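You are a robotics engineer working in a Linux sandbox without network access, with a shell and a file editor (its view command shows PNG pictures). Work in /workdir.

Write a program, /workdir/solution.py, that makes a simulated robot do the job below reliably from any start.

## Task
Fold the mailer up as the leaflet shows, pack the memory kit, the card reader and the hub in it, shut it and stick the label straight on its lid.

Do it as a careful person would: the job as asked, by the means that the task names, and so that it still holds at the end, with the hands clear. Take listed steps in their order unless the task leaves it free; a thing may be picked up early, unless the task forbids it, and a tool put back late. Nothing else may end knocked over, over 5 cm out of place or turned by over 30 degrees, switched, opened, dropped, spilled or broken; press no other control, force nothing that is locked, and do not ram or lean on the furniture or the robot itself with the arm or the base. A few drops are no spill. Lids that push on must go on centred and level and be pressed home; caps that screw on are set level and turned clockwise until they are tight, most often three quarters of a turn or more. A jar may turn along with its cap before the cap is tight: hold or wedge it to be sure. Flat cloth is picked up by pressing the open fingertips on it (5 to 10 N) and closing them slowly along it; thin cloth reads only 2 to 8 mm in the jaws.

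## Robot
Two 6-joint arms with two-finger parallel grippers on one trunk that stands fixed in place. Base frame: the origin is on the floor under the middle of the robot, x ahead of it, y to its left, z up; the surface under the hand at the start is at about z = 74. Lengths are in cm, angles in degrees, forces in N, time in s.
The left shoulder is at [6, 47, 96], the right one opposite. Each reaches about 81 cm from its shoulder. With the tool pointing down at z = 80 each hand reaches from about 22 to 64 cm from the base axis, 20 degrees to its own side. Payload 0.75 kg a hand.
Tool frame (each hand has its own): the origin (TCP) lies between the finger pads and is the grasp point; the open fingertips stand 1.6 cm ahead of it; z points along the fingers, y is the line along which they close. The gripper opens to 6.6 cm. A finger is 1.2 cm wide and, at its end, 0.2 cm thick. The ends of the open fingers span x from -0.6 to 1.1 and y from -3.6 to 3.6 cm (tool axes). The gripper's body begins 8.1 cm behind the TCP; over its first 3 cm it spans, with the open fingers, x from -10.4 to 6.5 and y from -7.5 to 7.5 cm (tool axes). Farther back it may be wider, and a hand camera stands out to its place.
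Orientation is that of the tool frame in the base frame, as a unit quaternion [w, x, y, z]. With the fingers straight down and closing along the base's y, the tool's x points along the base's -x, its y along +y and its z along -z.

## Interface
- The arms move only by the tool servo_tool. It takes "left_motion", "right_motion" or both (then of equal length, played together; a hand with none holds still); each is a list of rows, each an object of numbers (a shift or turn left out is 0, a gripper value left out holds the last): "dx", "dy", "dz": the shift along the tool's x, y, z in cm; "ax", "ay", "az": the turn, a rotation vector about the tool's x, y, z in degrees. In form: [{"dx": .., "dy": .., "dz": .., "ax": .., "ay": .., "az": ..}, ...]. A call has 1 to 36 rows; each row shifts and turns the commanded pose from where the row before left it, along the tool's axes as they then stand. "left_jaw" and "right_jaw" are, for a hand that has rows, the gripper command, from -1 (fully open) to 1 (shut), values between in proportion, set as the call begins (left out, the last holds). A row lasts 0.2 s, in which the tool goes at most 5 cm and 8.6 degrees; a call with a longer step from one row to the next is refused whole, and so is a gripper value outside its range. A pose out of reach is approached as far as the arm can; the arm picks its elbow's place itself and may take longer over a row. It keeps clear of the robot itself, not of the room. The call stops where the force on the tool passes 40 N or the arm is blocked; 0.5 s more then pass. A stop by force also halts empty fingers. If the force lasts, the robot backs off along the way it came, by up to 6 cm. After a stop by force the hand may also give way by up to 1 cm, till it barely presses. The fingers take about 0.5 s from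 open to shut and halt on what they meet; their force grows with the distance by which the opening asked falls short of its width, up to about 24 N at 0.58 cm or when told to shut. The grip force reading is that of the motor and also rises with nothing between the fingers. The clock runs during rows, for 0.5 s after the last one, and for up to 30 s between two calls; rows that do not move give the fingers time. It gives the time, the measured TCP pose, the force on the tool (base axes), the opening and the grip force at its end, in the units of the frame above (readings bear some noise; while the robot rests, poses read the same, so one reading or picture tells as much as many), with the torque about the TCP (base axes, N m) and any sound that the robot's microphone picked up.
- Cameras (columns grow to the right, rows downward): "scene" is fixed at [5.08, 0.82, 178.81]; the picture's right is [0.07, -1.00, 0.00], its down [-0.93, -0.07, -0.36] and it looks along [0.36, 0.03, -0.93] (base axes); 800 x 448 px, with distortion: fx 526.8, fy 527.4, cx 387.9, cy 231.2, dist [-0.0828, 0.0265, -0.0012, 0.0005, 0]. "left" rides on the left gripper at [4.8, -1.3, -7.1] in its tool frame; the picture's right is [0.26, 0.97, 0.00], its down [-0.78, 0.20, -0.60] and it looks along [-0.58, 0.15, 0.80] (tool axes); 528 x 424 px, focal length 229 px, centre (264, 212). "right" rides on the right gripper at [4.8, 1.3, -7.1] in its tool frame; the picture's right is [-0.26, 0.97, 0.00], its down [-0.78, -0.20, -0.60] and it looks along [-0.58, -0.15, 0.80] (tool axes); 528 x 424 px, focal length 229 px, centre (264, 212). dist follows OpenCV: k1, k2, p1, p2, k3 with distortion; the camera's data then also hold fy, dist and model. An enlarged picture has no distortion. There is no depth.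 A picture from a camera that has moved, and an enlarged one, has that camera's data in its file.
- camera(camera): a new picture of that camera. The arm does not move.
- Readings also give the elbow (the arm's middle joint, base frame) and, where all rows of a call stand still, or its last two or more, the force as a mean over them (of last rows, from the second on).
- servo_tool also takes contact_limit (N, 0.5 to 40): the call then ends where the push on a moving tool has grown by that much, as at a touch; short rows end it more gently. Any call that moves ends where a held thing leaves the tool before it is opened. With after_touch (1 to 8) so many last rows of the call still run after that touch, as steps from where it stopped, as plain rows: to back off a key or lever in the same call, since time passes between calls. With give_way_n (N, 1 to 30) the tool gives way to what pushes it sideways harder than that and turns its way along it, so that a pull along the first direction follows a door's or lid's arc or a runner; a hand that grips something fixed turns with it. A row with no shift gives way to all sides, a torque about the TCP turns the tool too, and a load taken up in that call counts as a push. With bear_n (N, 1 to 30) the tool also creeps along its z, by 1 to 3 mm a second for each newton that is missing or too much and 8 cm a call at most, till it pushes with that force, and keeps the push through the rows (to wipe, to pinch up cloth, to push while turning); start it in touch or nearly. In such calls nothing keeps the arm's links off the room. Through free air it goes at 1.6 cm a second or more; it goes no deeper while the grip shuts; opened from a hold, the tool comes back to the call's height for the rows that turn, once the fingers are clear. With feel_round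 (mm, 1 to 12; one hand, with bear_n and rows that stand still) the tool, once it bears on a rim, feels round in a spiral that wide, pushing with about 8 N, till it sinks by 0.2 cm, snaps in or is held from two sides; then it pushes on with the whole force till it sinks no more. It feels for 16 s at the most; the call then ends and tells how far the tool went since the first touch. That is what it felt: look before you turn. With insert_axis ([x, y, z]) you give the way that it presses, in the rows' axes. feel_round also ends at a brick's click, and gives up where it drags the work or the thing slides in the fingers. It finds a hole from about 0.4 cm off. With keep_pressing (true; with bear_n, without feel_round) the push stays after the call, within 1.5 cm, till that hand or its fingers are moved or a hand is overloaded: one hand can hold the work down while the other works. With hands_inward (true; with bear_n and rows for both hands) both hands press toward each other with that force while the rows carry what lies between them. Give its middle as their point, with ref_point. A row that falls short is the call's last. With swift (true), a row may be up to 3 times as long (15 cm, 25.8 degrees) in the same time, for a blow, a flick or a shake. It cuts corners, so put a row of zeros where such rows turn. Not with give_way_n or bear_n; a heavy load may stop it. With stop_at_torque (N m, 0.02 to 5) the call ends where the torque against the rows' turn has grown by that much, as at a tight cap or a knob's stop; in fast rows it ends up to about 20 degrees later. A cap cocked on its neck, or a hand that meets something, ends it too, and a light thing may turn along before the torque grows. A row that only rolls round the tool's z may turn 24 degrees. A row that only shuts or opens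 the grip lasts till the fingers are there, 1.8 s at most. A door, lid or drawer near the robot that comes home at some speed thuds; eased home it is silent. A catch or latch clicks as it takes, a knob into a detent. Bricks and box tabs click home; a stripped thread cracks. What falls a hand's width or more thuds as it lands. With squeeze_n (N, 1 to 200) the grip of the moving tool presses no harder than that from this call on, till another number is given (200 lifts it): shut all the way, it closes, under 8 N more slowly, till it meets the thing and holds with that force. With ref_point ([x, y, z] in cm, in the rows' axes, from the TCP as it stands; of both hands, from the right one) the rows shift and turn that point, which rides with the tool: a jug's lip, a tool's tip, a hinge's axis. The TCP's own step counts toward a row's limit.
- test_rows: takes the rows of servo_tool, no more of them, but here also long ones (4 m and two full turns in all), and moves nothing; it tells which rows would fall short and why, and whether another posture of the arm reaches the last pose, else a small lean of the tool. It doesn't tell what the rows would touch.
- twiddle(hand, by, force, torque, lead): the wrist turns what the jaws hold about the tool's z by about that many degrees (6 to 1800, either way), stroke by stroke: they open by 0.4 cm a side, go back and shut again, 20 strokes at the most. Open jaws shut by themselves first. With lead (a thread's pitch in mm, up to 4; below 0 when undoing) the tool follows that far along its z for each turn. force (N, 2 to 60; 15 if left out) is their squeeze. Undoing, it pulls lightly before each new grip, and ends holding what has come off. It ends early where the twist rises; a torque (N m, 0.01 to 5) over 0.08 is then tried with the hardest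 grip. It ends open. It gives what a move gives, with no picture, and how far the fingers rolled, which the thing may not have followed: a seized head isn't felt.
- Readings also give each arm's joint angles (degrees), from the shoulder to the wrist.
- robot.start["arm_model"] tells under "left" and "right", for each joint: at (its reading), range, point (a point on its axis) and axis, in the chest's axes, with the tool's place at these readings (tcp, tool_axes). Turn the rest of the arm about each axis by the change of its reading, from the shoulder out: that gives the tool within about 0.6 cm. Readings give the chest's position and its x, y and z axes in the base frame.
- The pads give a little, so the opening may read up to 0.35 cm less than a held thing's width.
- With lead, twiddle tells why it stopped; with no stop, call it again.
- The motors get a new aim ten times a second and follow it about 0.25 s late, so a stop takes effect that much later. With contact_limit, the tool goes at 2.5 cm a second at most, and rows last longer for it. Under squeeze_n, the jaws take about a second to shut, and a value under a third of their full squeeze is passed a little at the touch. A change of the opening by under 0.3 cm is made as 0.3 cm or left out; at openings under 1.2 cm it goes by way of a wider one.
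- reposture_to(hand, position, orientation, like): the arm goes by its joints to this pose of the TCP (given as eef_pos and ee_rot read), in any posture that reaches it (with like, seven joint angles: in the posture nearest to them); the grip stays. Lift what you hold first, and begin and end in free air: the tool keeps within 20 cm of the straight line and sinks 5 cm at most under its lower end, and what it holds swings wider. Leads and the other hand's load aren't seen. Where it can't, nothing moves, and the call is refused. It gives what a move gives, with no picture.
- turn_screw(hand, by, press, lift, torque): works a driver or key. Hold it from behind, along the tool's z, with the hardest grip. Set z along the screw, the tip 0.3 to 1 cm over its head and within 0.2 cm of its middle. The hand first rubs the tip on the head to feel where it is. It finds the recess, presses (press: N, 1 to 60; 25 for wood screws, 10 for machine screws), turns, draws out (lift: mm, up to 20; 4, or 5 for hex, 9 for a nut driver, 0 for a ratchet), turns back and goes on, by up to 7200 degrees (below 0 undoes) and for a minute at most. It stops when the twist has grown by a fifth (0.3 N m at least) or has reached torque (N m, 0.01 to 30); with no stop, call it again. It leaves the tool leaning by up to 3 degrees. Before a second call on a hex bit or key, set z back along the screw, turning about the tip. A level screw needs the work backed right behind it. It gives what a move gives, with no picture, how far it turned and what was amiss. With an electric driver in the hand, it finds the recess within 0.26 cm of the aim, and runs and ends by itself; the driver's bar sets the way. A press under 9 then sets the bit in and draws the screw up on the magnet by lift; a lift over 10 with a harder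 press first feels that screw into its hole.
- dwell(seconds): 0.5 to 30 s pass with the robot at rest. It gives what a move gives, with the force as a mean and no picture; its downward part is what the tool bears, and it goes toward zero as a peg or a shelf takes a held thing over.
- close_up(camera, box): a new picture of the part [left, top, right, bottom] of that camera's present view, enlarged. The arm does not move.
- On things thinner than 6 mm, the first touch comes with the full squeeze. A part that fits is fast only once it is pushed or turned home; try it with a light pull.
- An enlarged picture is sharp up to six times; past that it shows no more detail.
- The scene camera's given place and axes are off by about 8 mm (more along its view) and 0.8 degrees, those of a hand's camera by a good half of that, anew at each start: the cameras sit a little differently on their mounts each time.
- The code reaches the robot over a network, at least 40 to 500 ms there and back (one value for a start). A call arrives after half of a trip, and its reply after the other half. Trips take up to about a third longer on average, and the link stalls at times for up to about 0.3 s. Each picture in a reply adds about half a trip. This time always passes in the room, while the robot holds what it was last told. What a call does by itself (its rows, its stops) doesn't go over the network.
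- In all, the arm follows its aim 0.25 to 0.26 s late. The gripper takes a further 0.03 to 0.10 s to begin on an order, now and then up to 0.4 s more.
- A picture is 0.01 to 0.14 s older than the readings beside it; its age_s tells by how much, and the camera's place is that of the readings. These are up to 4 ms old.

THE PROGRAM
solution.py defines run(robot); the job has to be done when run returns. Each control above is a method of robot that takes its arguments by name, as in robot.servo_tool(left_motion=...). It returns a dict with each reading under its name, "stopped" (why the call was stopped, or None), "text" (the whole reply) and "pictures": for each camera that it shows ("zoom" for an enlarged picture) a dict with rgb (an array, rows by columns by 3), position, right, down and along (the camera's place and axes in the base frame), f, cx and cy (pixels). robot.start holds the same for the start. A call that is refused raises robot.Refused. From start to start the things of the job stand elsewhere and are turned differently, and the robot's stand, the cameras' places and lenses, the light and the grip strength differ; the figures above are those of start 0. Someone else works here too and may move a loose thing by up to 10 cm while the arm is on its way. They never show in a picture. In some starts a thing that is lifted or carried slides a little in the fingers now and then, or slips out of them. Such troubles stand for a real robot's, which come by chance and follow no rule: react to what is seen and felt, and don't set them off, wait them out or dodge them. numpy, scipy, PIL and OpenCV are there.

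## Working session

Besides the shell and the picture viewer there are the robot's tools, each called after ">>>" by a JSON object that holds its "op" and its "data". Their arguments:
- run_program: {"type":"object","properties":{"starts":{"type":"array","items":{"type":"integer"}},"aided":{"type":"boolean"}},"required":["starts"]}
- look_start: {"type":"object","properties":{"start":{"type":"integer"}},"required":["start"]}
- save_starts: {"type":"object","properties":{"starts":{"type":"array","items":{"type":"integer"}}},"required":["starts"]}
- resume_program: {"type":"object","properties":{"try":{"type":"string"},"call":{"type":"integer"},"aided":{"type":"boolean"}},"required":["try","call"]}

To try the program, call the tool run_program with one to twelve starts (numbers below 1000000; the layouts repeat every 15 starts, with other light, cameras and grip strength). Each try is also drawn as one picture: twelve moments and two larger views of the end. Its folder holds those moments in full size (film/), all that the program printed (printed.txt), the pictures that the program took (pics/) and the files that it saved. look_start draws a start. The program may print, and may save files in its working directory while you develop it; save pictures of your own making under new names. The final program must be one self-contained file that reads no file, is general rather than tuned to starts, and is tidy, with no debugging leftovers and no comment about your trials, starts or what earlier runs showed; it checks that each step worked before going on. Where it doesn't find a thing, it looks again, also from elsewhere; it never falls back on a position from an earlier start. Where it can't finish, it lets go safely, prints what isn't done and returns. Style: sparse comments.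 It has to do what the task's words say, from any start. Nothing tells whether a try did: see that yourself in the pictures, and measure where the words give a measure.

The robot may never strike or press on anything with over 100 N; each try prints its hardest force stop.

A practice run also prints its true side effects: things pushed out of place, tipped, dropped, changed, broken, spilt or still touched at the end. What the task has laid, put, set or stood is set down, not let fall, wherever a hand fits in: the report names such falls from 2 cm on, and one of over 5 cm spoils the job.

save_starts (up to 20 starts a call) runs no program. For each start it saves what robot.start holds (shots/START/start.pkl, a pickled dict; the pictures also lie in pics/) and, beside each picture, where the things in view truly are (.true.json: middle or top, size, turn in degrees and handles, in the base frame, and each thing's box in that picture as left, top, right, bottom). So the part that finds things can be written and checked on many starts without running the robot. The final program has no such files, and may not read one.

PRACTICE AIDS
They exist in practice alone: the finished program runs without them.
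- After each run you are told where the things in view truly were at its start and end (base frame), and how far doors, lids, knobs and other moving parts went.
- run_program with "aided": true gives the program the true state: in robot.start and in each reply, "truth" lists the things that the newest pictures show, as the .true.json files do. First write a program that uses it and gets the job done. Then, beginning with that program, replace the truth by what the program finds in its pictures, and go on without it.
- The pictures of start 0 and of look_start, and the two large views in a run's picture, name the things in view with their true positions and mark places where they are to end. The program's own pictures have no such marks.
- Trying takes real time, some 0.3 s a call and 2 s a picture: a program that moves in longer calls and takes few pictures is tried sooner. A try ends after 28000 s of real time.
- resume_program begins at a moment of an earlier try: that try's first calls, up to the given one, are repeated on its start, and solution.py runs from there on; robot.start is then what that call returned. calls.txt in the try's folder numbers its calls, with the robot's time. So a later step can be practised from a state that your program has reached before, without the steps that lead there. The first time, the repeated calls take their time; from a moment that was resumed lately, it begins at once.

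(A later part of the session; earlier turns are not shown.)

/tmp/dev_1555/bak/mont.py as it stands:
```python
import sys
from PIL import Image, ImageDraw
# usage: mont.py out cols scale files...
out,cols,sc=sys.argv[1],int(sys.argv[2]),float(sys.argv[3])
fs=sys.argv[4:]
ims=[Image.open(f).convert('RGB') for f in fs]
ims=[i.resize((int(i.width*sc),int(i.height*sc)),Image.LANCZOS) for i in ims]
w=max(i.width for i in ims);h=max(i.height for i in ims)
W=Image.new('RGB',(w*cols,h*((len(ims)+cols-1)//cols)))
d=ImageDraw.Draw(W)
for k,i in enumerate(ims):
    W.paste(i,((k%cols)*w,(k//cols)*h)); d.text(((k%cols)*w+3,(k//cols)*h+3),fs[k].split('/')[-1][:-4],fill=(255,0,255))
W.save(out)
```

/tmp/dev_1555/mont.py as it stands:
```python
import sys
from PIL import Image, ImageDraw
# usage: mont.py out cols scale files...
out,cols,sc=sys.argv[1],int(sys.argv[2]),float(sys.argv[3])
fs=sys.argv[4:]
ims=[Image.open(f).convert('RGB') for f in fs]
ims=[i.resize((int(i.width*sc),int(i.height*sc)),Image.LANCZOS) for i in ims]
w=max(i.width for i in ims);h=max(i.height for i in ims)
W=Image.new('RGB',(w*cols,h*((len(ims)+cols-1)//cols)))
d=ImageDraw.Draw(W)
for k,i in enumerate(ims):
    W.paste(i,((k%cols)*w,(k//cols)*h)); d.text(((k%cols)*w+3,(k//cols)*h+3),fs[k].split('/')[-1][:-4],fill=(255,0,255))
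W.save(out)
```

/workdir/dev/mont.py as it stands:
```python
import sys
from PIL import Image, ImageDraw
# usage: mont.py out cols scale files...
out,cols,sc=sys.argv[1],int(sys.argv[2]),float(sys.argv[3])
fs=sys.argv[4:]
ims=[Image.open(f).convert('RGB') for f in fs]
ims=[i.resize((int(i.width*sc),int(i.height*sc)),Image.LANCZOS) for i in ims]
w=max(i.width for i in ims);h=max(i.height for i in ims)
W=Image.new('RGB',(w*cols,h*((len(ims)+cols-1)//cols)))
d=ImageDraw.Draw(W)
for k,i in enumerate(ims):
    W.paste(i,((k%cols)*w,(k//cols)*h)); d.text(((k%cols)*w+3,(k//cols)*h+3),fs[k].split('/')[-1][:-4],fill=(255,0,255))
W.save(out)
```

```bash
cd /workdir/dev; cat job.py place.py
```

```text
BASE=dict(x=0,y=0,yaw=0)
LABEL_HEIGHT=7.5
FEEDER=np.array([(x,y,z) for x in(-6.5,6.5) for y in(-4.5,10.5) for z in(0,8)])
TRAY_VIEWS=(42,26),(32,38),(46,44)
ROUND=(16,-2,20,5,0,0),(15,-4,14,10,-15,60),(14,-2,11,30,-15,95),(13,4,10.5,30,0,10),(15,9,13,25,10,-45),(17,9,16,5,-5,-70),(17,2,10.5,-5,0,-15),(16,-2,14,20,-10,35)
BY={'left':HANDS,'right':HANDS[::-1]}
def shown(fit,share=.5): return fit['hits']>30 and fit['share']>share
def nearest_turn(yaw,to): return to+(yaw-to+90)%180-90
class Job(Folder):
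    """Finds the things, keeps track of the mailer and works through the steps."""
    def __init__(s,robot):
        super().__init__(robot); s.tray=s.label=None; s.packed=[]; s.labelled=False; s.tried=[]; s.finished=set()
    def look_round(s,poses):
        views={h:[] for h in HANDS}; s.tip(left=0,right=0)
        for u,v,z,lean,tv,roll in poses:
            s.mv(free=True,jaw=dict(left=OPEN,right=OPEN),**{h:((SIDE[h]*u,v,z),outward(h,lean,tv,roll)) for h in HANDS})
            for h in HANDS: views[h].append(s.hand_view(h))
        return views
    def find_blank(s):
        for x,y in((36,4),(40,16),(34,-8)):
            s.frame(dict(x=x,y=y,yaw=-90)); views=sum(s.look_round([(16,0,25,5,0,0)]).values(),[s.scene_view()])
            for v in views: v.sd=np.repeat(.8,6)
            guesses=[MAILER.search([v],dict(x=37,y=3,yaw=-90),22,60) for v in views]
            fits=[MAILER.fit([v],guess,dict(x=5,y=5,yaw=10),(16,10,6,4,3)) for v,guess in zip(views,guesses)]; st,fit=max(fits,key=lambda f:f[1]['hits'])
            if fit['hits']>120: return st
        raise Stuck('the mailer is not to be seen')
    def calibrate(s):
        """Both hands look at the flat blank from all round; that gives its place and the errors of their joints and cameras."""
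        st=s.find_blank(); s.frame(dict(x=35,y=st['y']*.6,yaw=-90)); views=s.look_round(ROUND); fingers={}; edges=[]; fixes=[]
        for k,h in enumerate(HANDS):
            a=s.arm[h]; grey=np.percentile([v.im[...,1] for v in views[h]],75,axis=0)
            mount,fingers[h]=fit_mount(views[h][0],grey,a.eye,a.width); fixes.append(np.r_[np.zeros(6),mount,0,0,0])
            for v in views[h]:
                v.pos0,v.R0,v.pivot=a.camera(v.q,fixes[k]); v.sd=np.repeat((4,2),3)
                _,fit=MAILER.fit([v],MAILER.search([v],st,6,9),{},(30,24,16,10,6,4,3))
                if shown(fit,.35) and fit['rms']<1.3: edges.append((k,v,*fit['found'][0][1:]))
        if min(sum(e[0]==k for e in edges) for k in(0,1))<5: return False
        x=np.r_[st['x'],st['y'],st['yaw'],np.ravel(fixes)]; x0=np.r_[x[:3],np.zeros(30)]
        sd=np.r_[3,3,3,np.tile(np.r_[.7,.7,.7,3,3,3,MOUNT_SD,.3,.3,.3],2)]
        def errors(x):
            for k,v,p,px,n,noise in edges:
                c,R,_=s.arm[HANDS[k]].camera(v.q,x[3+15*k:18+15*k]); yield ((v.pixel((p@Rz(x[2]).T+[x[0],x[1],TABLE]-c)@R)-px)*n).sum(1)/noise/2
        def residual(x):
            mounts=[2*fingers[h](x[9+15*k:15+15*k]) for k,h in enumerate(HANDS)]; return np.concatenate([(x-x0)/sd,*mounts,*errors(x)])
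        x=least_squares(residual,x,loss='soft_l1',x_scale=sd,max_nfev=30).x
        if any(np.abs(e).mean()>2.5 for e in errors(x)): return False
        for k,h in enumerate(HANDS): a=s.arm[h]; a.fix=x[3+15*k:18+15*k].copy(); a.chain=a.corrected(a.fix)
        s.st.update(zip(('x','y','yaw'),x)); s.frame(); scene=s.scene_view(s.c+s.G@[0,7,0],48); scene.sd=np.repeat(.8,6)
        if shown(MAILER.fit([scene],s.st,{},(30,20,12,8,5,3))[1],.25): s.scene_fix=scene.fix; s.scene_sd=.1,.1
        return True
    def overlook(s,h,spots):
        s.tip(**{h:0}); s.frame(BASE); views=[]
        for x,y in spots:
            s.mv(free=True,jaw={h:OPEN},**{h:((x,y,26),ori(180,12))}); views.append(s.hand_view(h,(.5,.2)))
        s.frame(); return views
    def locate(s,slab,views,z,*area,least=.3):
        pose,score=slab.locate(views,z,*area)
        pose,fit=slab.fit(views,pose,dict(x=1,y=1,yaw=5),(10,6,4,3))
        return pose if score>least and fit['share']>.15 else None
    def find_item(s,name):
        for spots in(TRAY_VIEWS,[(32,56),(32,22),(44,16)],[(34,6),(50,56)]):
            pose=s.locate(ITEMS[name],s.overlook('left',spots),TABLE+.3,(20,70),(-15,68),True)
            if pose: return pose
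        raise Stuck(f'the {name} is not to be seen')
    def find_label(s):
        for spot in((30,-32),(38,-40),(36,-22)):
            views=s.overlook('right',[spot]); views.append(s.scene_view()); views[-1].sd+=.2
            pose=s.locate(LABEL,views,TABLE+LABEL_HEIGHT,(24,58),(-52,-14))
            if pose: return {**pose,'yaw':nearest_turn(pose['yaw'],-90)}
        raise Stuck('the label is not to be seen')
    def survey(s):
        views=s.overlook('left',TRAY_VIEWS); s.items={n:s.locate(slab,views,TABLE+.4,(22,68),(10,68),True) for n,slab in ITEMS.items()}
        s.items={n:pose or s.find_item(n) for n,pose in s.items.items()}; s.label=s.find_label()
        x,y=np.median([(p['x'],p['y']) for p in s.items.values()],axis=0)
        guess=dict(x=x,y=y,z=TABLE,yaw=s.items['card reader']['yaw']); s.tray=TRAY.fit(views,guess,dict(x=1,y=1,yaw=3),(16,10,6,4))[0]
        s.park()
    def obstacles(s):
        x,y=Rz(s.label['yaw'])[:2,1]*4.2
        return [(s.tray,TRAY.half,2),({**s.label,'x':s.label['x']+x,'y':s.label['y']+y},(6,5.9),LABEL_HEIGHT)]
    def card_margin(s,card,xy,yaw): return np.min([box_distance(placed(card,xy,yaw),b) for b in s.obstacles()],0)
    def observe(s,*kinds,**expected):
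        """Looks at the mailer and updates its place and folds; where the pictures fit badly, it looks from elsewhere."""
        for kinds in kinds,('front','aft'):
            views=s.take_views(kinds); views.append(s.scene_view(s.c+s.G@[0,5,3],44))
            for v in views: v.fill(v.hidden,FEEDER@Rz(s.label['yaw']).T+[s.label['x'],s.label['y'],TABLE])
            st=match_folds(views,s.st,expected)
            if shown(MAILER.fit(views,st,{},(3,))[1],.19): s.st=st; return s.frame()
            s.park()
        raise Stuck('the mailer does not lie as it should')
    def drag(s,route):
        """Slides the flat blank, or the packed box, under two fingertips."""
        on_box=(6.8,0,6.65) if s.st['lid']>70 else (8.6,-2.5,6.85)
        spots=np.array([on_box] if s.lid_over() else [(12.5,0,.3),(6.5,8.6,.3),(6.5,-8.6,.3)]); s.tip(left=0,right=0)
        spot={h:min(spots*[sd,1,1],key=lambda p:max(abs((s.c+s.G@p)[0]-36.5),9)) for h,sd in SIDE.items()}
        def touch(st,z=0):
            middle=[st['x'],st['y'],z]; return {h:(Rz(st['yaw'])@spot[h]+middle,Rz(-90)@outward(h,30,4)) for h in HANDS}
        s.frame(BASE); s.mv(free=True,jaw=dict(left=0,right=0),**touch(s.st,8)); s.land(**touch(s.st)); s.press(left=(0,0,-7),right=(0,0,-7))
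        for goal in route:
            d={h:touch(goal)[h][0]-s.at(h)[0] for h in HANDS}
            s.mv(step=.8,force={h:3*d[h]/max(np.linalg.norm(d[h]),1)+[0,0,-7] for h in HANDS},**touch(goal))
        s.press(left=(0,0,0),right=(0,0,0)); s.mv(step=1.5,**touch(route[-1],3))
    def carry(s,route):
        """Slides the mailer by its front wall."""
        h,o=BY['left' if s.st['y']+route[-1]['y']>0 else 'right']; R=outward(h,15); p=on_panel(s.st,'front',SIDE[h]*3.5,-10.3); s.tip(**{h:0})
        s.mv(free=True,jaw={h:4.5},**{h:(p+[0,-1,9],R)}); s.land(**{h:(p,R)})
        if s.pinch(h):
            p=on_panel(dict(front=87),'front',SIDE[h]*3.5,-10.3)
            for goal in route: s.frame(goal); s.mv(step=1,**{h:(p,R),o:viewpoint(o)})
        s.grip(**{h:3.5}); s.mv(free=True,**{h:(p+[0,0,8],R)})
    def route(s,goal):
        """The straight way to the goal, or one with a corner where that keeps the mailer off the tray and the feeder."""
        card=card_points(s.st); a,b=(np.array([p['x'],p['y']]) for p in(s.st,goal)); vias=np.vstack([(a+b)/2,PLACES]); yaws=[s.st['yaw'],(s.st['yaw']+goal['yaw'])/2,goal['yaw']]
        ends=(a,yaws[0]),(b,yaws[2]); stops=[(p+(vias-p)*t,yaw+(yaws[1]-yaw)*t) for p,yaw in ends for t in(.33,.67,1)]
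        clear=np.min([s.card_margin(card,*stop) for stop in stops],0); length=np.linalg.norm(vias-a,axis=1)+np.linalg.norm(vias-b,axis=1)
        x,y=vias[np.argmax(np.minimum(clear,.5)-.05*length)]
        return [dict(x=x,y=y,yaw=yaws[1]),goal]
    def plan(s):
        """For each step and place of the mailer, what it costs to do that step there and the later ones after it."""
        st=dict.fromkeys(HINGES,0.); later=np.zeros((len(TURNS),len(PLACES))); s.ways={}; s.costs={}
        for step in STEPS: s.ways[step.name]=[Rehearsal(st,step,hands) for hands in step.hands]; st=s.ways[step.name][0].st
        for step in reversed(STEPS):
            ways=s.ways[step.name]; cost=later+[penalty(np.max([w.margin(s,PLACES,yaw) for w in ways],0),yaw) for yaw in TURNS]
            s.costs[step.name]=cost,later; later=np.minimum(cost,cost.min()+step.move_cost)
    def position(s,step):
        """Moves the mailer if the step needs that, and tells which hand is to work and which to hold."""
        cost,later=s.costs[step.name]; ajar=s.lid_over() and s.st['lid']<=70
        for attempt in range(4):
            xy=np.array([[s.st['x'],s.st['y']]]); yaw=s.st['yaw']; far=np.linalg.norm(PLACES-xy,axis=1); turn=np.abs(TURNS-yaw)
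            margin,hands=max((w.margin(s,xy,yaw)[0],w.hands) for w in s.ways[step.name])
            if attempt==3 or penalty(margin,yaw)+later[turn.argmin(),far.argmin()]<cost.min()+(step.move_cost+3*ajar)*(1+attempt**2): return hands
            i,j=np.unravel_index(np.argmin(cost+.005*far),cost.shape); goal=dict(x=PLACES[j,0],y=PLACES[j,1],yaw=TURNS[i])
            s.park(); standing=s.st['front']>50
            (s.carry if standing and not s.lid_over() else s.drag)(s.route(goal))
            s.st.update(goal); s.frame(); s.observe('side',**dict(front=86) if standing and s.st['outerL']<78 else {})
    def sight_item(s,name,h):
        """Brings the open hand over the item, looking at it on the way down; returns the hand's orientation."""
        slab=ITEMS[name]; R=ori(0)
        for shift,share in((0,.42),(0,.42),(4,.3),(-2,.3),(4,.2)):
            pose={**s.items[name],'yaw':nearest_turn(s.items[name]['yaw'],150)}
            for back,height in((6,14),(2,5.5)):
                s.frame(pose); s.mv(free=True,jaw={h:OPEN},**{h:((back+shift,0,height),R)}); view=s.hand_view(h,(.1,.05))
                pose,fit=slab.fit([view],pose,dict(x=1.5,y=1.5,yaw=6,z=.15),(20,12,8,5,3))
                if fit['share']<share: break
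            else:
                s.items[name]=pose; s.frame(pose); return R
            s.items[name]=s.find_item(name)
        raise Stuck(f'the {name} does not stay in sight')
    def pick(s,name,h):
        s.tip(**{h:0}); R=s.sight_item(name,h); p=np.array([0,0,s.items[name]['z']-TABLE+.4]); width=2*ITEMS[name].half[1]
        s.mv(step=1,free=True,**{h:(p+[0,0,2],R)}); s.mv(step=.4,**{h:(p,R)})
        if s.lag(h)[2]<.6: s.mv(rows=8,jaw={h:0},squeeze=10,**{h:(p,R)})
        s.carrying=-.7<s.arm[h].width-width<.3
        if not s.carrying: s.grip(**{h:OPEN})
        s.mv(step=1,**{h:(p+[0,0,4],R)}); return s.holds(name,h)
    def holds(s,name,h):
        s.carrying=s.carrying and s.arm[h].width>2*ITEMS[name].half[1]-1; return s.carrying
    def in_hand(s,name,h):
        """Where the middle of the held item's foot lies from the fingertips; small differences from the grasp are noise."""
        p,R=s.at(h,True); c=s.c+s.G@p; x=s.G@R[:,0]; pose=dict(x=c[0],y=c[1],z=c[2]-.4,yaw=np.degrees(np.arctan2(x[1],x[0])))
        pose,fit=ITEMS[name].fit([s.hand_view(h,(.1,.05))],pose,dict(x=1,y=1,z=.2,yaw=2,pitch=4),(20,12,8,5,3))
        slid=s.G.T@([pose[k] for k in'xyz']-c)+[0,0,.4]
        return slid*shown(fit,.3)*ramp(np.abs(slid),.4,1.2)-[0,0,.4]
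    def set_down(s,h,p,R):
        """Lowers the item till it rests and opens just a little, as wider fingers would wedge between the walls."""
        s.mv(step=.4,**{h:(p+[0,0,.4],R)})
        for z in(0,-.3,-.6,-.9):
            s.mv(step=.15,force={h:(0,0,-2)},**{h:(p+[0,0,z],R)})
            if s.lag(h)[2]>.15: break
        p=s.at(h,True)[0]; s.mv(force={h:(0,0,0)},**{h:(p,R)}); s.carrying=False
        s.mv(rows=5,jaw={h:s.arm[h].width+.7},squeeze=FULL_SQUEEZE,**{h:(p,R)}); s.mv(step=.5,**{h:(p+[0,0,2],R)})
        s.grip(**{h:3.5}); s.mv(step=1.5,**{h:((*p[:2],9),R)})
    def lower_in(s,name,h,spot):
        """Lowers the held item to just over its spot in the box; where it meets something, it is lifted and sighted anew."""
        R=outward(h)
        for _ in range(3):
            p=spot-s.in_hand(name,h); above=(*p[:2],9),R; s.mv(step=1.5,**{h:[above,(p+[0,0,1],R)]})
            if not s.holds(name,h): return
            if s.lag(h)[2]<.8: return s.set_down(h,p,R)
            s.mv(step=1.5,**{h:above})
        s.put_back(h); raise Stuck(f'the {name} does not go into the box')
    def put_back(s,h):
        R=outward(h); s.mv(step=1.5,**{h:[((0,-3.3,9),R),((SIDE[h]*20,-4,9),R)]}); s.set_down(h,np.array([SIDE[h]*20,-4,.4]),R)
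    def pack(s,h,o,name):
        spot=np.array([.1,0,.3+1.6*len(s.packed)]); R=outward(h); s.park()
        if s.pick(name,h):
            s.frame(); u,v,_=s.at(h)[0]; s.mv(step=2,**{h:[((min(u,-23),v,6),None),((-22,-4,6),R)]})
            if s.holds(name,h): s.item_path(h)
            if s.holds(name,h): s.lower_in(name,h,spot)
        s.carrying=False; s.frame(); p=s.at(h)[0]
        s.mv(free=True,squeeze=FULL_SQUEEZE,**{h:[((*p[:2],11),None),((min(p[0],-2),-3,13),R)]})
        s.items[name]=pose=s.look_in_box(name,h,spot[2]) or s.find_item(name)
        if box_distance(np.array([[pose['x'],pose['y'],0]]),(s.st,(7,4),7))<0: s.packed.append(name)
        s.observe('side')
    def look_in_box(s,name,h,z):
        x,y=s.c[:2]; views=[]
        for p,R in((-2,-1,13),outward(h,-5)),((-6,-2,13),outward(h,15)):
            s.mv(free=True,jaw={h:OPEN},**{h:(p,R)}); views.append(s.hand_view(h))
            if pose:=s.locate(ITEMS[name],views,TABLE+z,(x-4,x+4),(y-5,y+5),least=.19): return pose
    def pick_label(s,h):
        s.label=s.find_label(); s.frame(s.label); s.tip(**{h:0}); R=LABEL_TOOL; p=LABEL_GRIP+[0,0,LABEL_HEIGHT]; back=R[:,2]*[1,1,0]
        s.mv(free=True,jaw={h:2.6},**{h:[((0,-3,20),across(h,20)),(p-back*3+[0,0,8],R),(p-back*4.5+[0,-1,0],R)]})
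        s.mv(step=.5,**{h:(p,R)}); s.grip(**{h:1.3}); s.grip(**{h:0}); s.carrying=True
        s.mv(step=.4,**{h:[(p+[0,v,z],R) for v,z in((0,1),(.5,3),(1,5),(1,8))]}); s.frame()
    def sight_label(s,views,height,pitch):
        """The label's place over the lid and its turn from straight, if it shows there."""
        c=s.c+s.G@(LABEL_SPOT+[0,0,height]); guess=dict(x=c[0],y=c[1],z=c[2],yaw=s.st['yaw'],pitch=pitch)
        pose,fit=LABEL.fit(views,guess,dict(x=1,y=1,z=.5,yaw=6,pitch=8,roll=5),(30,20,12,8,5,3))
        if shown(fit,.4): return s.G.T@([pose[k] for k in'xyz']-s.c),pose['yaw']-s.st['yaw']
    def stick_label(s,h,o):
        s.pick_label(h); p=LABEL_SPOT+LABEL_GRIP; R=LABEL_TOOL
        s.mv(free=True,step=2,**{h:(p+[0,0,5.5],R),o:((-2,0,17),outward(o,15))})
        centre,turn=s.sight_label([s.hand_view(o)],4.8,-25) or (LABEL_SPOT,0)
        s.lay_label(h,o,LABEL_SPOT+Rz(-turn)@((p-centre)*[1,1,0]),Rz(-turn)@R)
        s.observe('side'); s.labelled=bool(s.sight_label(s.take_views(['front','side']),0,0))
    def work(s):
        if not any(s.calibrate() for _ in range(3)): raise Stuck('the hands do not see the mailer well enough')
        s.survey(); s.plan(); s.observe('side'); s.carry_on()
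    def lid_over(s): return len(s.packed)==len(ITEMS) and s.st['lid']>0
    def undone(s):
        """The steps still to do, with those that have come undone."""
        covered={k.name for k in STEPS[:-2] if k.name in s.finished and s.packed}
        s.finished=covered|{k.name for k in STEPS if (k.kept if k.name in s.finished else k.done)(s) and k.name in s.tried}
        return [k for k in STEPS if k.name not in s.finished]
    def carry_on(s):
        while todo:=s.undone():
            step=todo[0]; s.tried.append(step.name)
            if s.tried.count(step.name)>step.tries: raise Stuck(f'{step.name} did not work')
            step.move(s,*s.position(step))
        s.park()
    def let_go(s):
        """Sets down what a hand still holds and takes both hands away."""
        s.frame()
        if s.carrying and len(s.packed)<len(ITEMS): s.put_back('left')
        s.carrying=False; s.held.clear(); s.press(left=(0,0,0),right=(0,0,0))
        s.mv(rows=4,jaw={h:min(a.width+2,OPEN) for h,a in s.arm.items()},squeeze=FULL_SQUEEZE,**{h:s.at(h,True) for h in HANDS})
        s.mv(free=True,step=1.5,**{h:((*s.at(h)[0][:2],20),None) for h in HANDS})
PLATFORM=(dict(x=-1,y=0,yaw=0),(20,200),9.3)
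PICKING_ROOM=11,15
PLACES=np.array([(x,y) for x in np.arange(31,42.1) for y in np.arange(-16,20.1)]); TURNS=np.arange(-102,-77,4.)
def box_distance(P,box):
    pose,half,top=box; d=np.abs((P[...,:2]-[pose['x'],pose['y']])@Rz(pose['yaw'])[:2,:2])-half
    a,b,c=d[...,0],d[...,1],P[...,2]-top; outside=np.sqrt(np.maximum(a,0)**2+np.maximum(b,0)**2+np.maximum(c,0)**2)
    inside=np.minimum(np.maximum(np.maximum(a,b),c),0); return (outside+inside).min(-1)
def placed(P,xy,yaw): return P@Rz(yaw).T+np.c_[xy,np.zeros(len(xy))][:,None]
def card_points(st):
    T=panel_frames(st); frames=[T[n] for n in PANELS]
    return np.array([frames[int(i)][0]@[u,v,.15]+frames[int(i)][1] for i,u,v in MAILER.edges[::2,:3]])
def penalty(margin,yaw): return np.maximum(2.5-margin,0)**2/2+(np.maximum(np.abs(yaw+90)-4,0)/12)**4+np.abs(yaw+90)/200
class Rehearsal(Folder):
    """Goes through a step without the robot, to learn how much room and reach it takes."""
    picks=False
    def __init__(s,st,step,hands):
        s.st=dict(st); s.hands=hands; s.G=np.eye(3); s.held={}; s.locked={}; s.now={h:viewpoint(h) for h in HANDS}; s.poses={h:[(*s.now[h],OPEN)] for h in HANDS}
        s.arm={h:SimpleNamespace(tip=np.array([.32,0,1.6]),force=np.zeros(3),width=OPEN) for h in HANDS}; s.card=card_points(st)
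        for _ in range(3):
            step.rehearsed(s,*hands)
            if step.move!=step.rehearsed or step.done(s): break
        P=np.vstack([hand_parts(h,w)@R.T+p for h in HANDS for p,R,w in s.poses[h][::2]]); P=P[(P[:,2]<12.5)&(np.hypot(P[:,0]/1.4,P[:,1])>8)]
        s.swept=P[np.unique(np.round(P/.8),axis=0,return_index=True)[1]]
    def at(s,h,real=False): return s.now[h][0]+s.now[h][1]@s.arm[h].tip,s.now[h][1]
    def play(s,paths,forces,jaw=None,free=False,squeeze=None):
        s.clicks=2
        for h,v in paths.items():
            a=s.arm[h]; a.width=(jaw or {}).get(h,a.width); s.poses[h]+=[(p-R@a.tip,R,a.width) for p,R in v]; s.now[h]=s.poses[h][-1][:2]
    def feel(s,h,p,R): s.land(**{h:(np.r_[p[:2],0],R)})
    def pinch(s,h): return True
    def bear_down(s,h,arc,angle,goal):
        s.path([goal],**{h:arc}); return goal
    def observe(s,*kinds,**expected):
        s.take_views(kinds); s.st.update(expected)
    def hand_view(s,h): return None
    def pack(s,h,o):
        s.picks=True; s.item_path(h); s.land(**{h:((0,0,.7),outward(h))})
    def margin(s,job,xy,yaw):
        """The least clearance or spare reach, in cm, with the mailer at each of the places xy."""
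        out=[job.card_margin(s.card,xy,yaw)+.8]
        if s.picks: out.append(box_distance(placed(s.card[s.card[:,2]>8],xy,yaw),(job.tray,PICKING_ROOM,30))+1)
        if len(s.swept):
            P=placed(s.swept,xy,yaw); out+=[box_distance(P,PLATFORM)+.7]+[box_distance(P,b) for b in job.obstacles()]
        for h,poses in s.poses.items():
            tcp=placed(np.array([q[0] for q in poses[::2]]),xy,yaw)+[0,0,TABLE]; along=np.array([q[1][:,2] for q in poses[::2]])@Rz(yaw).T
            out.append(job.arm[h].model.spare(tcp,along).min(-1)+.5)
        return np.min(out,0)
```

```bash
cd /workdir/dev; cat ex.py; cat sr.py; cat sl.py; cat s.sh q.sh w.sh
```

```text
import glob,sys,traceback,pickle
np.set_printoptions(precision=2, suppress=True, linewidth=160)
_match=match_folds
def match_folds(views,before,expected): return JOB.estimate(views,expected)
ORACLE=False; RESUME=None; UNTIL=None; WATCH=(); MORE=None; EVERY=6; ZOOM=None; PEEK=()
_lf=open('log.txt','w'); _df=open('data.pkl','wb')
def log(*a): print(*a,file=_lf); _lf.flush()
def dump(*a): pickle.dump(a,_df); _df.flush()
SHORT={'front wall':'front','back wall':'back','lid':'lid','tuck flap':'flap'}
for _s,_n in(('left','L'),('right','R')):
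    SHORT.update({_s+' outer wall':'outer'+_n,_s+' wall top':'top'+_n,_s+' inner wall':'inner'+_n,_s+' front ear':'earF'+_n,_s+' back ear':'earB'+_n,_s+' lid wing':'wing'+_n})
def caller(skip=('play','mv','_mv','path','press','grip','land','f','hand_view','scene_view','fit','take_views','unhold')):
    f=sys._getframe(1)
    while f.f_code.co_name in skip or f.f_code.co_name[0]=='<': f=f.f_back
    return f.f_code.co_name
class Proxy:
    def __init__(s,robot): s.robot=robot; s.start=robot.start; s.n=0; s.truth=[]; s.Refused=robot.Refused; s.ang=dict.fromkeys(HINGES,0.); s.seen=set(); s.things={}
    def __getattr__(s,name):
        def f(**k):
            r=getattr(s.robot,name)(**k); s.n+=1
            if r.get('pictures'):
                s.truth=r.get('truth') or []; new={SHORT[t['name'][7:]]:t['now'] for t in s.truth if 'now' in t and t['name'][7:] in SHORT}; s.ang.update(new); s.seen|=set(new)
                s.things.update({t['name']:t for t in s.truth if 'now' not in t}); s.seen|={t['name'] for t in s.truth}
            if name=='servo_tool' or 'heard' in r['text']:
                extra=[re.sub(r'\(the readings are from.*','',l) for l in r['text'].split('\n') if not re.match(r'(time|left_|right_|chest|left joints|right joints|truth|stops so far)',l)]
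                if extra: log('  !!',s.n,caller(),' '.join(extra)[:170])
            return r
        return f
def fmt(d): return ' '.join('%s=%.*f'%(k,1 if k in('x','y','z','yaw') else 0,v) for k,v in d.items())
def brief(t): return t and (*t['centre'],t['yaw'],t['tilt'])
_fit=Shape.fit
def _slab_fit(s,views,st,*a):
    out=_fit(s,views,st,*a); name={id(v):k for k,v in{**ITEMS,'label':LABEL,'order tray':TRAY}.items()}[id(s)]
    log('   fit',caller(('_slab_fit',)),name,fmt(out[0]),'%d %.2f'%(out[1]['hits'],out[1]['share']),'true',brief(JOB.robot.things.get(name)))
    dump('slab',name,caller(('_slab_fit',)),[v.n for v in views],st,JOB.robot.things.get(name)); return out
Slab.fit=_slab_fit
class Dev(Job):
    last={}
    def keep(s,v):
        v.n=s.robot.n; dump('view',v.n,caller(('keep','hand_view','scene_view')),{**v.pic,'rgb':cv2.imencode('.png',v.pic['rgb'])[1]},v.pos0,v.R0,v.pivot,v.fix.copy(),v.sd,getattr(v,'q',None)); return v
    def hand_view(s,h,*a,**k): v=Job.hand_view(s,h,*a,**k); v.hand=h; v.pic['cam']=h; return s.keep(v)
    def scene_view(s,*a,**k): return s.keep(Job.scene_view(s,*a,**k))
    def observe(s,*kinds,**expected): s.robot.seen=set(); s.why=caller(('observe',)); Job.observe(s,*kinds,**expected)
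    def estimate(s,views,expected):
        P=s.robot; st=_match(views,s.st,expected); m=P.things.get('mailer')
        if not m: log(' ',s.why,fmt({k:v for k,v in st.items() if k in expected or k not in HINGES})); dump('obs',s.why,[v.n for v in views],dict(s.st),expected,None,None); return st
        for n in expected:
            c=s.c+s.G@on_panel(st,n,*np.mean(PANELS[n][3],0))
            if n not in P.seen and n[:3]!='top': Job.scene_view(s,c,9)
            for h in HANDS:
                if n not in P.seen and n[:3]!='top' and h not in s.held:
                    v=[v for v in views if getattr(v,'hand',0)==h][-1]; x,y=v.project(c)
                    if 0<x<528 and 0<y<424: x=int(np.clip(x,45,483)); y=int(np.clip(y,36,388)); P.close_up(camera=h,box=[x-45,y-36,x+45,y+36])
        if 'mailer' not in P.seen: Job.scene_view(s,s.c,14)
        m=P.things['mailer']; true={**P.ang,'x':m['centre'][0],'y':m['centre'][1],'yaw':m['yaw']}
        dump('obs',s.why,[v.n for v in views],dict(s.st),expected,true,set(P.seen))
        log(' ',s.why,'t%d'%s.r['time'],brief(m),'d(%.1f %.1f %.1f)'%tuple(st[k]-true[k] for k in('x','y','yaw')),
            *[('%s=%.0f%s'%(k,true[k],'(%.0f)'%st[k] if abs(st[k]-true[k])>3 else '') if k in P.seen else '%s=(%.0f)'%(k,st[k])) for k in HINGES if k in expected or abs(true[k]-s.last.get(k,0))>3 or k in P.seen and abs(st[k]-true[k])>8 or abs(st[k]-s.st[k])>10])
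        s.last=true
        if ORACLE:
            st.update({k:true[k] for k in HINGES if k in P.seen})
            if max(abs(st['x']-true['x']),abs(st['y']-true['y']),abs(st['yaw']-true['yaw'])/4)>.6: st.update({k:true[k] for k in('x','y','yaw')})
        return st
    def calibrate(s):
        ok=Job.calibrate(s); log('calibrate',ok,fmt({k:s.st[k] for k in('x','y','yaw')}),brief(s.robot.things.get('mailer')),s.scene_fix); dump('cal',{h:a.fix for h,a in s.arm.items()}); return ok
    def set_down(s,h,p,R): w=s.arm[h].width; Job.set_down(s,h,p,R); log('   set_down %.2f'%w)
    def step_aside(s,o): log('   aside',s.lag('left').round(1)); return Job.step_aside(s,o)
    def bear_down(s,*a):
        r=Job.bear_down(s,*a); log('   bear %.0f'%r,s.at(a[0],True)[0].round(1),s.lag(a[0]).round(1),np.round(s.r[a[0]+'_force']))
        if 'bear' in WATCH: s.peek('bear')
        return r
    def seat(s,h,*a,**k): Job.seat(s,h,*a,**k); log('   seat',h,a,'lag',s.lag(h))
    def grip(s,**j):
        r=Job.grip(s,**j)
        for h,w in j.items():
            if w==0: log('   grip',caller(('grip','pinch')),'%.2f'%s.arm[h].width,s.lag(h).round(1))
        return r
    def feel(s,h,p,R):
        z=s.arm[h].fix[14]; Job.feel(s,h,p,R); log('   feel %s %.2f'%(h,z-s.arm[h].fix[14]))
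    def route(s,goal): r=Job.route(s,goal); log('   move',fmt(r[0]),'>',fmt(goal)); return r
    def position(s,step):
        i=STEPS.index(step)
        if UNTIL is not None and i>=UNTIL: raise Stuck('until')
        s.count=getattr(s,'count',0)+1
        if MORE and s.count>s.first+(MORE(s) if callable(MORE) else MORE): raise Stuck('more')
        s.save('%d'%s.count); log('== %d [%d] %s call %d t%d'%(s.count,i,step.name,s.robot.n,s.r['time']))
        return Job.position(s,step)
    def save(s,tag):
        d={k:v for k,v in s.__dict__.items() if k not in('robot','arm','r','ways','costs')}; d['tried']=s.tried[:-1]
        arms={h:{k:(v.__dict__ if isinstance(v,Chain) else v) for k,v in a.__dict__.items()} for h,a in s.arm.items()}
        dump('state',tag,d,arms,{k:getattr(s.robot,k) for k in('n','ang','things')},{k:v for k,v in s.r.items() if k!='pictures'},0)
    def peek(s,tag,size=30):
        s.robot.seen=set(); P=s.robot; c,size=ZOOM(s,tag) if ZOOM else ([0,2,4],size)
        for h in PEEK or ('scene',): Job.scene_view(s,s.c+s.G@c,size) if h=='scene' else Job.hand_view(s,h)
        log('    .',tag,brief(P.things.get('mailer')),*['%s=%.0f'%(k,P.ang[k]) for k in HINGES if abs(P.ang[k]-s.last.get(k,0))>2],'|',*[h[0]+str(s.at(h,True)[0].round(1))+str(s.lag(h).round(1))+str((s.G.T@s.r[h+'_force']).round().astype(int)) for h in HANDS]); s.last=dict(P.ang)
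    def path(s,A,jaw=None,**fn):
        who=caller(('path',))
        if who not in WATCH: return Job.path(s,A,jaw,**fn)
        for part in np.array_split(A,max(1,len(A)//EVERY)):
            stop=Job.path(s,part,jaw,**fn); s.peek('%s %.0f'%(who,part[-1]))
            if stop: return stop
def records(path):
    f=open(path,'rb')
    while True:
        try: yield pickle.load(f)
        except EOFError: return
def begin(robot):
    global JOB
    robot=Proxy(robot)
    if not RESUME: JOB=Dev(robot); return JOB
    S=robot.start; far=lambda x:abs(x[5]['time']-S['time'])/20+sum(np.abs(np.subtract(x[5][h+'_joint angles'],S[h+'_joint angles'])).sum() for h in HANDS)
    x=min(({0:n,**dict(enumerate(x[1:],1))} for n in RESUME for x in records(glob.glob('/workdir/runs/%s*/data.pkl'%n)[0]) if x[0]=='state'),key=far); log('resume',x[0],x[1],'%.1f'%far(x))
    _,_,d,arms,p,r,i=x.values()
    JOB=j=Dev.__new__(Dev); j.__dict__=d; robot.__dict__.update(p); j.robot=robot; j.locked=d.get('locked') or {h:n>1 for h,n in d.get('tabs',{}).items()}; j.r=r; j.arm={}; j.count=j.first=d.get('count',1)-1
    for h,a in arms.items():
        j.arm[h]=A=Arm.__new__(Arm); A.__dict__=a
        for k in('model','chain'): c=Chain.__new__(Chain); c.__dict__=a[k]; a[k]=c
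    return j
def run(robot):
    j=begin(robot)
    try:
        if RESUME: j.plan(); j.carry_on()
        else: j.work()
        log('DONE t%d'%j.r['time'])
    except Stuck as e: log('STUCK',e)
    except Exception: log('ERROR',traceback.format_exc())
def _mv(s,*a,**k):
    r=Job.mv(s,*a,**k); who=caller(('mv','_mv','press','grip','land'))
    if 'mv:'+who in WATCH: s.peek(who)
    return r
Dev.mv=_mv
import sys,glob,re
for pat in sys.argv[1:]:
  for d in sorted(glob.glob('/workdir/runs/%s*'%pat)):
    try: L=open(d+'/log.txt').read().split('\n')
    except: continue
    A={}; step=None; clicks=0
    for l in L:
        m=re.match(r'== \d+ \[(\d+)\]',l)
        if m: step=int(m[1]); clicks=0; before=dict(A)
        if '!!' in l and step in(7,8): clicks+=l.count('click')
        if 'grip lock_tabs' in l or 'grip roll_side' in l: w=l.split()[2]; c0=clicks
        if re.match(r'  \w+ t\d+',l):
            for k,v in re.findall(r'(\w+)=\(?(-?\d+)',l): A[k]=int(v)
            if 'check_side' in l:
                n='L' if step==7 else 'R'; g=lambda B,*ks:' '.join('%3d'%B.get(k,0) for k in ks)
                print(d.split('/')[-1],n,'F/B',g(before,'front','back'),'ears',g(before,'earF'+n,'earB'+n),'side',g(before,'outer'+n,'top'+n,'inner'+n),'w',w,'clk',c0,clicks,'->',g(A,'outer'+n,'top'+n,'inner'+n),'|',g(A,'front','back','earF'+n,'earB'+n))
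import sys,glob,re
for pat in sys.argv[1:]:
  for d in sorted(glob.glob('/workdir/runs/%s*'%pat)):
    try: L=open(d+'/log.txt').read().split('\n')
    except: continue
    A={}; out=[]; step=0; pos=None; kit=''
    for l in L:
        m=re.match(r'== \d+ \[(\d+)\]',l)
        if m: step=int(m[1])
        if 'aside' in l: out.append(re.sub(r'\s+',' ',l.split('aside')[1]))
        if '!!' in l and step>=15: out.append('!!'+l.split()[2])
        m=re.match(r'   fit locate (\w+).* true \(([-\d.]+), ([-\d.]+), ([-\d.]+)',l)
        if m and step in(12,13,14): it=(m[1][0],float(m[2]),float(m[3]))
        m=re.match(r'  (\w+) t\d+ \(([-\d.]+), ([-\d.]+), [\d.]+, ([-\d.]+).*? d\((.*?)\)',l)
        if m:
            for k,v in re.findall(r'(\w+)=\(?(-?\d+)',l): A[k]=int(v)
            p=[float(m[i]) for i in(2,3,4)]
            if m[1]=='pack': kit+=' %s(%.1f,%.1f)'%(it[0],p[1]-it[2],it[1]-p[0])
            if step==15 and m[1]!='position': out.append('%s>%d d%.1f,%.1f,%d;'%(m[1][:5],A['lid'],p[0]-pos[0],p[1]-pos[1],p[2]-pos[2]))
            if step<15 or step==15 and m[1]=='position': pre='x%.0f y%.0f %d err(%s) L%d w%d/%d f%d'%(*p,m[5],A.get('lid',0),A.get('wingL',0),A.get('wingR',0),A.get('flap',0))
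            pos=p
    if out: print(d.split('/')[-1][-3:],pre,kit,'\n      ',*out)
# s.sh run: step sequences and endings
for d in $(ls -d /workdir/runs/$1*); do echo "$(basename $d | cut -c10-): $(grep -E '^==' $d/log.txt | sed -E 's/== [0-9]+ \[([0-9]+)\].*/\1/' | tr '\n' ' ') $(grep -E 'DONE|STUCK|ERROR' $d/log.txt | cut -c1-80)"; done
# q.sh run regex [width]: compact log
for d in $(ls -d /workdir/runs/$1*); do echo "## $(basename $d)"; grep -E "${2:-.}" $d/log.txt | sed -E 's/, 74\.[12]//; s/, 0\) /) /; s/; the commanded pose.*//; s/ stopped in row [0-9]+//; s/\.0\)/)/' | cut -c1-${3:-170}; done
sh /workdir/dev/q.sh $1 '.' 220 | sed -E 's/ r\[.*//; s/\| l/| /; s/  +/ /g; s/\([0-9.]+, [-0-9.]+, (-[0-9]+)\)/(\1)/'
```

>>> {"op": "resume_program", "data": {"try": "runs/125_start180", "call": 387, "aided": true}}

```text
start 180: the program ran to its end; ended at 770 s after 10 calls; force stops 1, the hardest at 49 N; side effects: post mailer is still touched; post mailer left inner is still touched; post mailer right front ear is still touched; picture: runs/127_start180/film.png
truly, at the start (base frame, cm): mailer middle [33.1, 8.8, 74.1], turned -71.0 degrees; memory kit middle [41.6, 40.1, 75.2], turned 67.0 degrees; mailer inside top [33.4, 8.9, 74.3], turned -71.0 degrees; card reader middle [48.6, 37.1, 75.2], turned 67.0 degrees; hub middle [55.6, 34.1, 75.2], turned 67.0 degrees; label middle [46.4, -39.5, 81.5], turned -59.0 degrees; order tray middle [48.6, 37.1, 74.4], turned 67.0 degrees; mailer right outer wall middle [37.1, -3.1, 74.1], turned to -0.0 degrees (shut 90.0, open 0.0); mailer right wall top middle [38.2, -6.5, 74.1], turned to 0.0 degrees (shut 90.0, open 0.0); mailer left lid wing middle [45.9, 24.3, 74.1], turned to 0.0 degrees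 (shut 90.0, open 0.0); mailer right front ear middle [28.6, -4.7, 74.1], turned to -0.0 degrees (shut 90.0, open 0.0); mailer right inner wall middle [39.4, -9.9, 74.1], turned to 0.0 degrees (shut 90.0, open 0.0); mailer left back ear middle [37.5, 22.3, 74.1], turned to 0.0 degrees (shut 90.0, open 0.0); mailer right back ear middle [44.8, 0.8, 74.1], turned to 0.0 degrees (shut 90.0, open 0.0); mailer left inner wall middle [26.8, 27.5, 74.1], turned to 0.0 degrees (shut 90.0, open 0.0); mailer front wall middle [24.9, 6.1, 74.1], turned to 0.0 degrees (shut 90.0, open 0.0)
truly, at the end (base frame, cm): mailer middle [38.6, 2.3, 74.1], turned -91.0 degrees; mailer inside top [39.0, 2.2, 74.3], turned -91.0 degrees; card reader middle [48.6, 37.1, 75.2], turned 67.0 degrees; label middle [46.4, -39.5, 81.5], turned -59.0 degrees; mailer left wall top middle [38.8, 11.3, 80.9], turned to 36.1 degrees (shut 90.0, open 0.0); mailer left inner wall middle [38.7, 7.9, 81.0], turned to 56.6 degrees (shut 90.0, open 0.0); mailer left outer wall middle [38.8, 11.6, 77.4], turned to 90.5 degrees (shut 90.0, open 0.0); mailer left front ear middle [35.6, 11.2, 77.4], turned to 92.3 degrees (shut 90.0, open 0.0); mailer right front ear middle [35.1, -7.1, 77.4], turned to 80.1 degrees (shut 90.0, open 0.0); mailer right back ear middle [41.4, -6.8, 77.3], turned to 89.1 degrees (shut 90.0, open 0.0); mailer left back ear middle [41.9, 11.0, 77.3], turned to 94.5 degrees (shut 90.0, open 0.0); mailer front wall middle [33.0, 2.4, 77.4], turned to 86.0 degrees (shut 90.0, open 0.0); mailer right outer wall middle [38.3, -10.3, 74.2], turned to 0.0 degrees (shut 90.0, open 0.0); mailer back wall middle [44.1, 2.1, 77.4], turned to 89.2 degrees (shut 90.0, open 0.0); mailer left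 lid wing middle [47.5, 12.6, 84.9], turned to 0.1 degrees (shut 90.0, open 0.0); mailer right wall top middle [38.2, -13.9, 74.2], turned to 0.1 degrees (shut 90.0, open 0.0)
truly, parts that move: mailer right outer wall turns from 90 (shut) to 0 (open) degrees: -0 at the start, -0 to 0.9 on the way, 0 at the end; mailer right wall top turns from 90 (shut) to 0 (open) degrees: 0 at the start, 0 to 0.1 on the way, 0.1 at the end; mailer left lid wing turns from 90 (shut) to 0 (open) degrees: 0 at the start, 0 to 0.1 on the way, 0.1 at the end; mailer right front ear turns from 90 (shut) to 0 (open) degrees: -0 at the start, -23.4 to 170.7 on the way, 80.1 at the end; mailer right inner wall turns from 90 (shut) to 0 (open) degrees: 0 at the start, 0 to 0 on the way, -0 at the end; mailer left back ear turns from 90 (shut) to 0 (open) degrees: 0 at the start, -47.6 to 172 on the way, 94.5 at the end; mailer right back ear turns from 90 (shut) to 0 (open) degrees: 0 at the start, -77.6 to 163.8 on the way, 89.1 at the end; mailer left inner wall turns from 90 (shut) to 0 (open) degrees: 0 at the start, 0 to 56.6 on the way, 56.6 at the end
{'left_eef_pos': [37.12, 10.95, 81.12], 'left_grip_width': 3.63, 'right_eef_pos': [37.77, -2.39, 75.82]}
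mailer None [38.6, 2.3, 74.1] -91.0
mailer inside None None -91.0
card reader None [48.6, 37.1, 75.2] 67.0
label None [46.4, -39.5, 81.5] -59.0
mailer left wall top 36.1 [38.8, 11.3, 80.9] None
mailer left inner wall 56.6 [38.7, 7.9, 81.0] None
mailer left outer wall 90.5 [38.8, 11.6, 77.4] None
mailer left front ear 92.3 [35.6, 11.2, 77.4] None
mailer right front ear 80.1 [35.1, -7.1, 77.4] None
mailer right back ear 89.1 [41.4, -6.8, 77.3] None
mailer left back ear 94.5 [41.9, 11.0, 77.3] None
mailer front wall 86.0 [33.0, 2.4, 77.4] None
mailer right outer wall 0.0 [38.3, -10.3, 74.2] None
mailer back wall 89.2 [44.1, 2.1, 77.4] None
mailer left lid wing 0.1 [47.5, 12.6, 84.9] None
mailer right wall top 0.1 [38.2, -13.9, 74.2] None
```

>>> {"op": "resume_program", "data": {"try": "runs/125_start180", "call": 390, "aided": true}}

```text
start 180: the program ran to its end; ended at 776 s after 10 calls; force stops 0; side effects: post mailer is still touched; post mailer left side is still touched; post mailer left inner is still touched; picture: runs/128_start180/film.png
truly, at the start (base frame, cm): mailer middle [33.1, 8.8, 74.1], turned -71.0 degrees; memory kit middle [41.6, 40.1, 75.2], turned 67.0 degrees; mailer inside top [33.4, 8.9, 74.3], turned -71.0 degrees; card reader middle [48.6, 37.1, 75.2], turned 67.0 degrees; hub middle [55.6, 34.1, 75.2], turned 67.0 degrees; label middle [46.4, -39.5, 81.5], turned -59.0 degrees; order tray middle [48.6, 37.1, 74.4], turned 67.0 degrees; mailer right outer wall middle [37.1, -3.1, 74.1], turned to -0.0 degrees (shut 90.0, open 0.0); mailer right wall top middle [38.2, -6.5, 74.1], turned to 0.0 degrees (shut 90.0, open 0.0); mailer left lid wing middle [45.9, 24.3, 74.1], turned to 0.0 degrees (shut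 90.0, open 0.0); mailer right front ear middle [28.6, -4.7, 74.1], turned to -0.0 degrees (shut 90.0, open 0.0); mailer right inner wall middle [39.4, -9.9, 74.1], turned to 0.0 degrees (shut 90.0, open 0.0); mailer left back ear middle [37.5, 22.3, 74.1], turned to 0.0 degrees (shut 90.0, open 0.0); mailer right back ear middle [44.8, 0.8, 74.1], turned to 0.0 degrees (shut 90.0, open 0.0); mailer left inner wall middle [26.8, 27.5, 74.1], turned to 0.0 degrees (shut 90.0, open 0.0); mailer front wall middle [24.9, 6.1, 74.1], turned to 0.0 degrees (shut 90.0, open 0.0)
truly, at the end (base frame, cm): mailer middle [38.6, 2.2, 74.1], turned -92.0 degrees; mailer inside top [39.0, 2.2, 74.3], turned -92.0 degrees; label middle [46.4, -39.5, 81.5], turned -59.0 degrees; mailer left wall top middle [38.9, 11.2, 80.9], turned to 49.9 degrees (shut 90.0, open 0.0); mailer left inner wall middle [38.8, 9.2, 78.4], turned to 95.7 degrees (shut 90.0, open 0.0); mailer left outer wall middle [38.9, 11.5, 77.4], turned to 90.6 degrees (shut 90.0, open 0.0); mailer left front ear middle [35.6, 11.1, 77.4], turned to 95.4 degrees (shut 90.0, open 0.0); mailer right front ear middle [35.1, -7.1, 77.4], turned to 80.1 degrees (shut 90.0, open 0.0); mailer right back ear middle [41.4, -6.9, 77.3], turned to 89.1 degrees (shut 90.0, open 0.0); mailer front wall middle [33.0, 2.4, 77.4], turned to 85.9 degrees (shut 90.0, open 0.0); mailer right outer wall middle [38.3, -10.4, 74.2], turned to 0.0 degrees (shut 90.0, open 0.0); mailer back wall middle [44.1, 2.1, 77.4], turned to 89.0 degrees (shut 90.0, open 0.0); mailer left lid wing middle [47.5, 12.6, 84.9], turned to 0.1 degrees (shut 90.0, open 0.0); mailer right wall top middle [38.2, -14.0, 74.2], turned to 0.1 degrees (shut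 90.0, open 0.0); mailer lid middle [47.2, 2.0, 84.9], turned to -35.4 degrees (shut 90.0, open 0.0); mailer right lid wing middle [47.0, -8.6, 84.8], turned to -1.0 degrees (shut 90.0, open 0.0)
truly, parts that move: mailer right outer wall turns from 90 (shut) to 0 (open) degrees: -0 at the start, -0 to -0 on the way, 0 at the end; mailer right wall top turns from 90 (shut) to 0 (open) degrees: 0 at the start, 0 to 0.1 on the way, 0.1 at the end; mailer left lid wing turns from 90 (shut) to 0 (open) degrees: 0 at the start, 0 to 0.1 on the way, 0.1 at the end; mailer right front ear turns from 90 (shut) to 0 (open) degrees: -0 at the start, -0 to 80.1 on the way, 80.1 at the end; mailer right inner wall turns from 90 (shut) to 0 (open) degrees: 0 at the start, 0 to 0 on the way, 0 at the end; mailer left back ear turns from 90 (shut) to 0 (open) degrees: 0 at the start, 0 to 105.8 on the way, 100.1 at the end; mailer right back ear turns from 90 (shut) to 0 (open) degrees: 0 at the start, 0 to 89.1 on the way, 89.1 at the end; mailer left inner wall turns from 90 (shut) to 0 (open) degrees: 0 at the start, 0 to 95.7 on the way, 95.7 at the end
{'left_eef_pos': [37.91, 10.9, 79.93], 'left_grip_width': 2.35, 'right_eef_pos': [37.79, -2.42, 75.81]}
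mailer None [38.6, 2.2, 74.1] -92.0
mailer inside None None -92.0
label None [46.4, -39.5, 81.5] -59.0
mailer left wall top 49.9 [38.9, 11.2, 80.9] None
mailer left inner wall 95.7 [38.8, 9.2, 78.4] None
mailer left outer wall 90.6 [38.9, 11.5, 77.4] None
mailer left front ear 95.4 [35.6, 11.1, 77.4] None
mailer right front ear 80.1 [35.1, -7.1, 77.4] None
mailer right back ear 89.1 [41.4, -6.9, 77.3] None
mailer front wall 85.9 [33.0, 2.4, 77.4] None
mailer right outer wall 0.0 [38.3, -10.4, 74.2] None
mailer back wall 89.0 [44.1, 2.1, 77.4] None
mailer left lid wing 0.1 [47.5, 12.6, 84.9] None
mailer right wall top 0.1 [38.2, -14.0, 74.2] None
mailer lid -35.4 [47.2, 2.0, 84.9] None
mailer right lid wing -1.0 [47.0, -8.6, 84.8] None
card reader None [48.6, 37.1, 75.2] 67.0
```

```bash
ls /workdir/runs/127_start180/pics; sed -n 370,402p /workdir/runs/125_start180/calls.txt | cut -c1-200
```

```text
438_scene.json
438_scene.png
439_left.json
439_left.png
440_right.json
440_right.png
441_scene.json
441_scene.png
442_zoom.json
442_zoom.png
443_zoom.json
443_zoom.png
444_zoom.json
444_zoom.png
445_zoom.json
445_zoom.png
446_zoom.json
446_zoom.png
447_zoom.json
447_zoom.png
370 721.7 s servo_tool
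371 728.9 s servo_tool
372 730.9 s servo_tool
373 732.0 s servo_tool
374 733.4 s servo_tool
375 733.7 s camera
376 734.1 s close_up
377 737.8 s servo_tool
378 738.9 s servo_tool
379 743.4 s servo_tool
380 747.8 s servo_tool
381 749.1 s servo_tool
382 750.5 s servo_tool
383 752.1 s servo_tool
384 753.7 s servo_tool
385 756.1 s servo_tool
386 757.9 s servo_tool
387 765.7 s servo_tool
388 767.6 s servo_tool
389 769.8 s servo_tool
390 772.0 s servo_tool
391 773.8 s servo_tool
392 775.2 s servo_tool
393 776.5 s servo_tool
394 778.0 s servo_tool
395 779.9 s servo_tool
396 781.3 s servo_tool
397 782.9 s servo_tool
398 784.2 s servo_tool
399 785.9 s servo_tool
400 787.6 s servo_tool
401 789.5 s servo_tool
402 791.2 s servo_tool
```

```bash
cd /workdir/runs/128_start180/pics; ls; python /workdir/dev/mont.py /tmp/m.png 3 1 $(ls *.png | head -9)
```

```text
442_scene.json
442_scene.png
443_left.json
443_left.png
444_right.json
444_right.png
445_scene.json
445_scene.png
446_zoom.json
446_zoom.png
447_zoom.json
447_zoom.png
448_zoom.json
448_zoom.png
449_zoom.json
449_zoom.png
450_zoom.json
450_zoom.png
451_zoom.json
451_zoom.png
```

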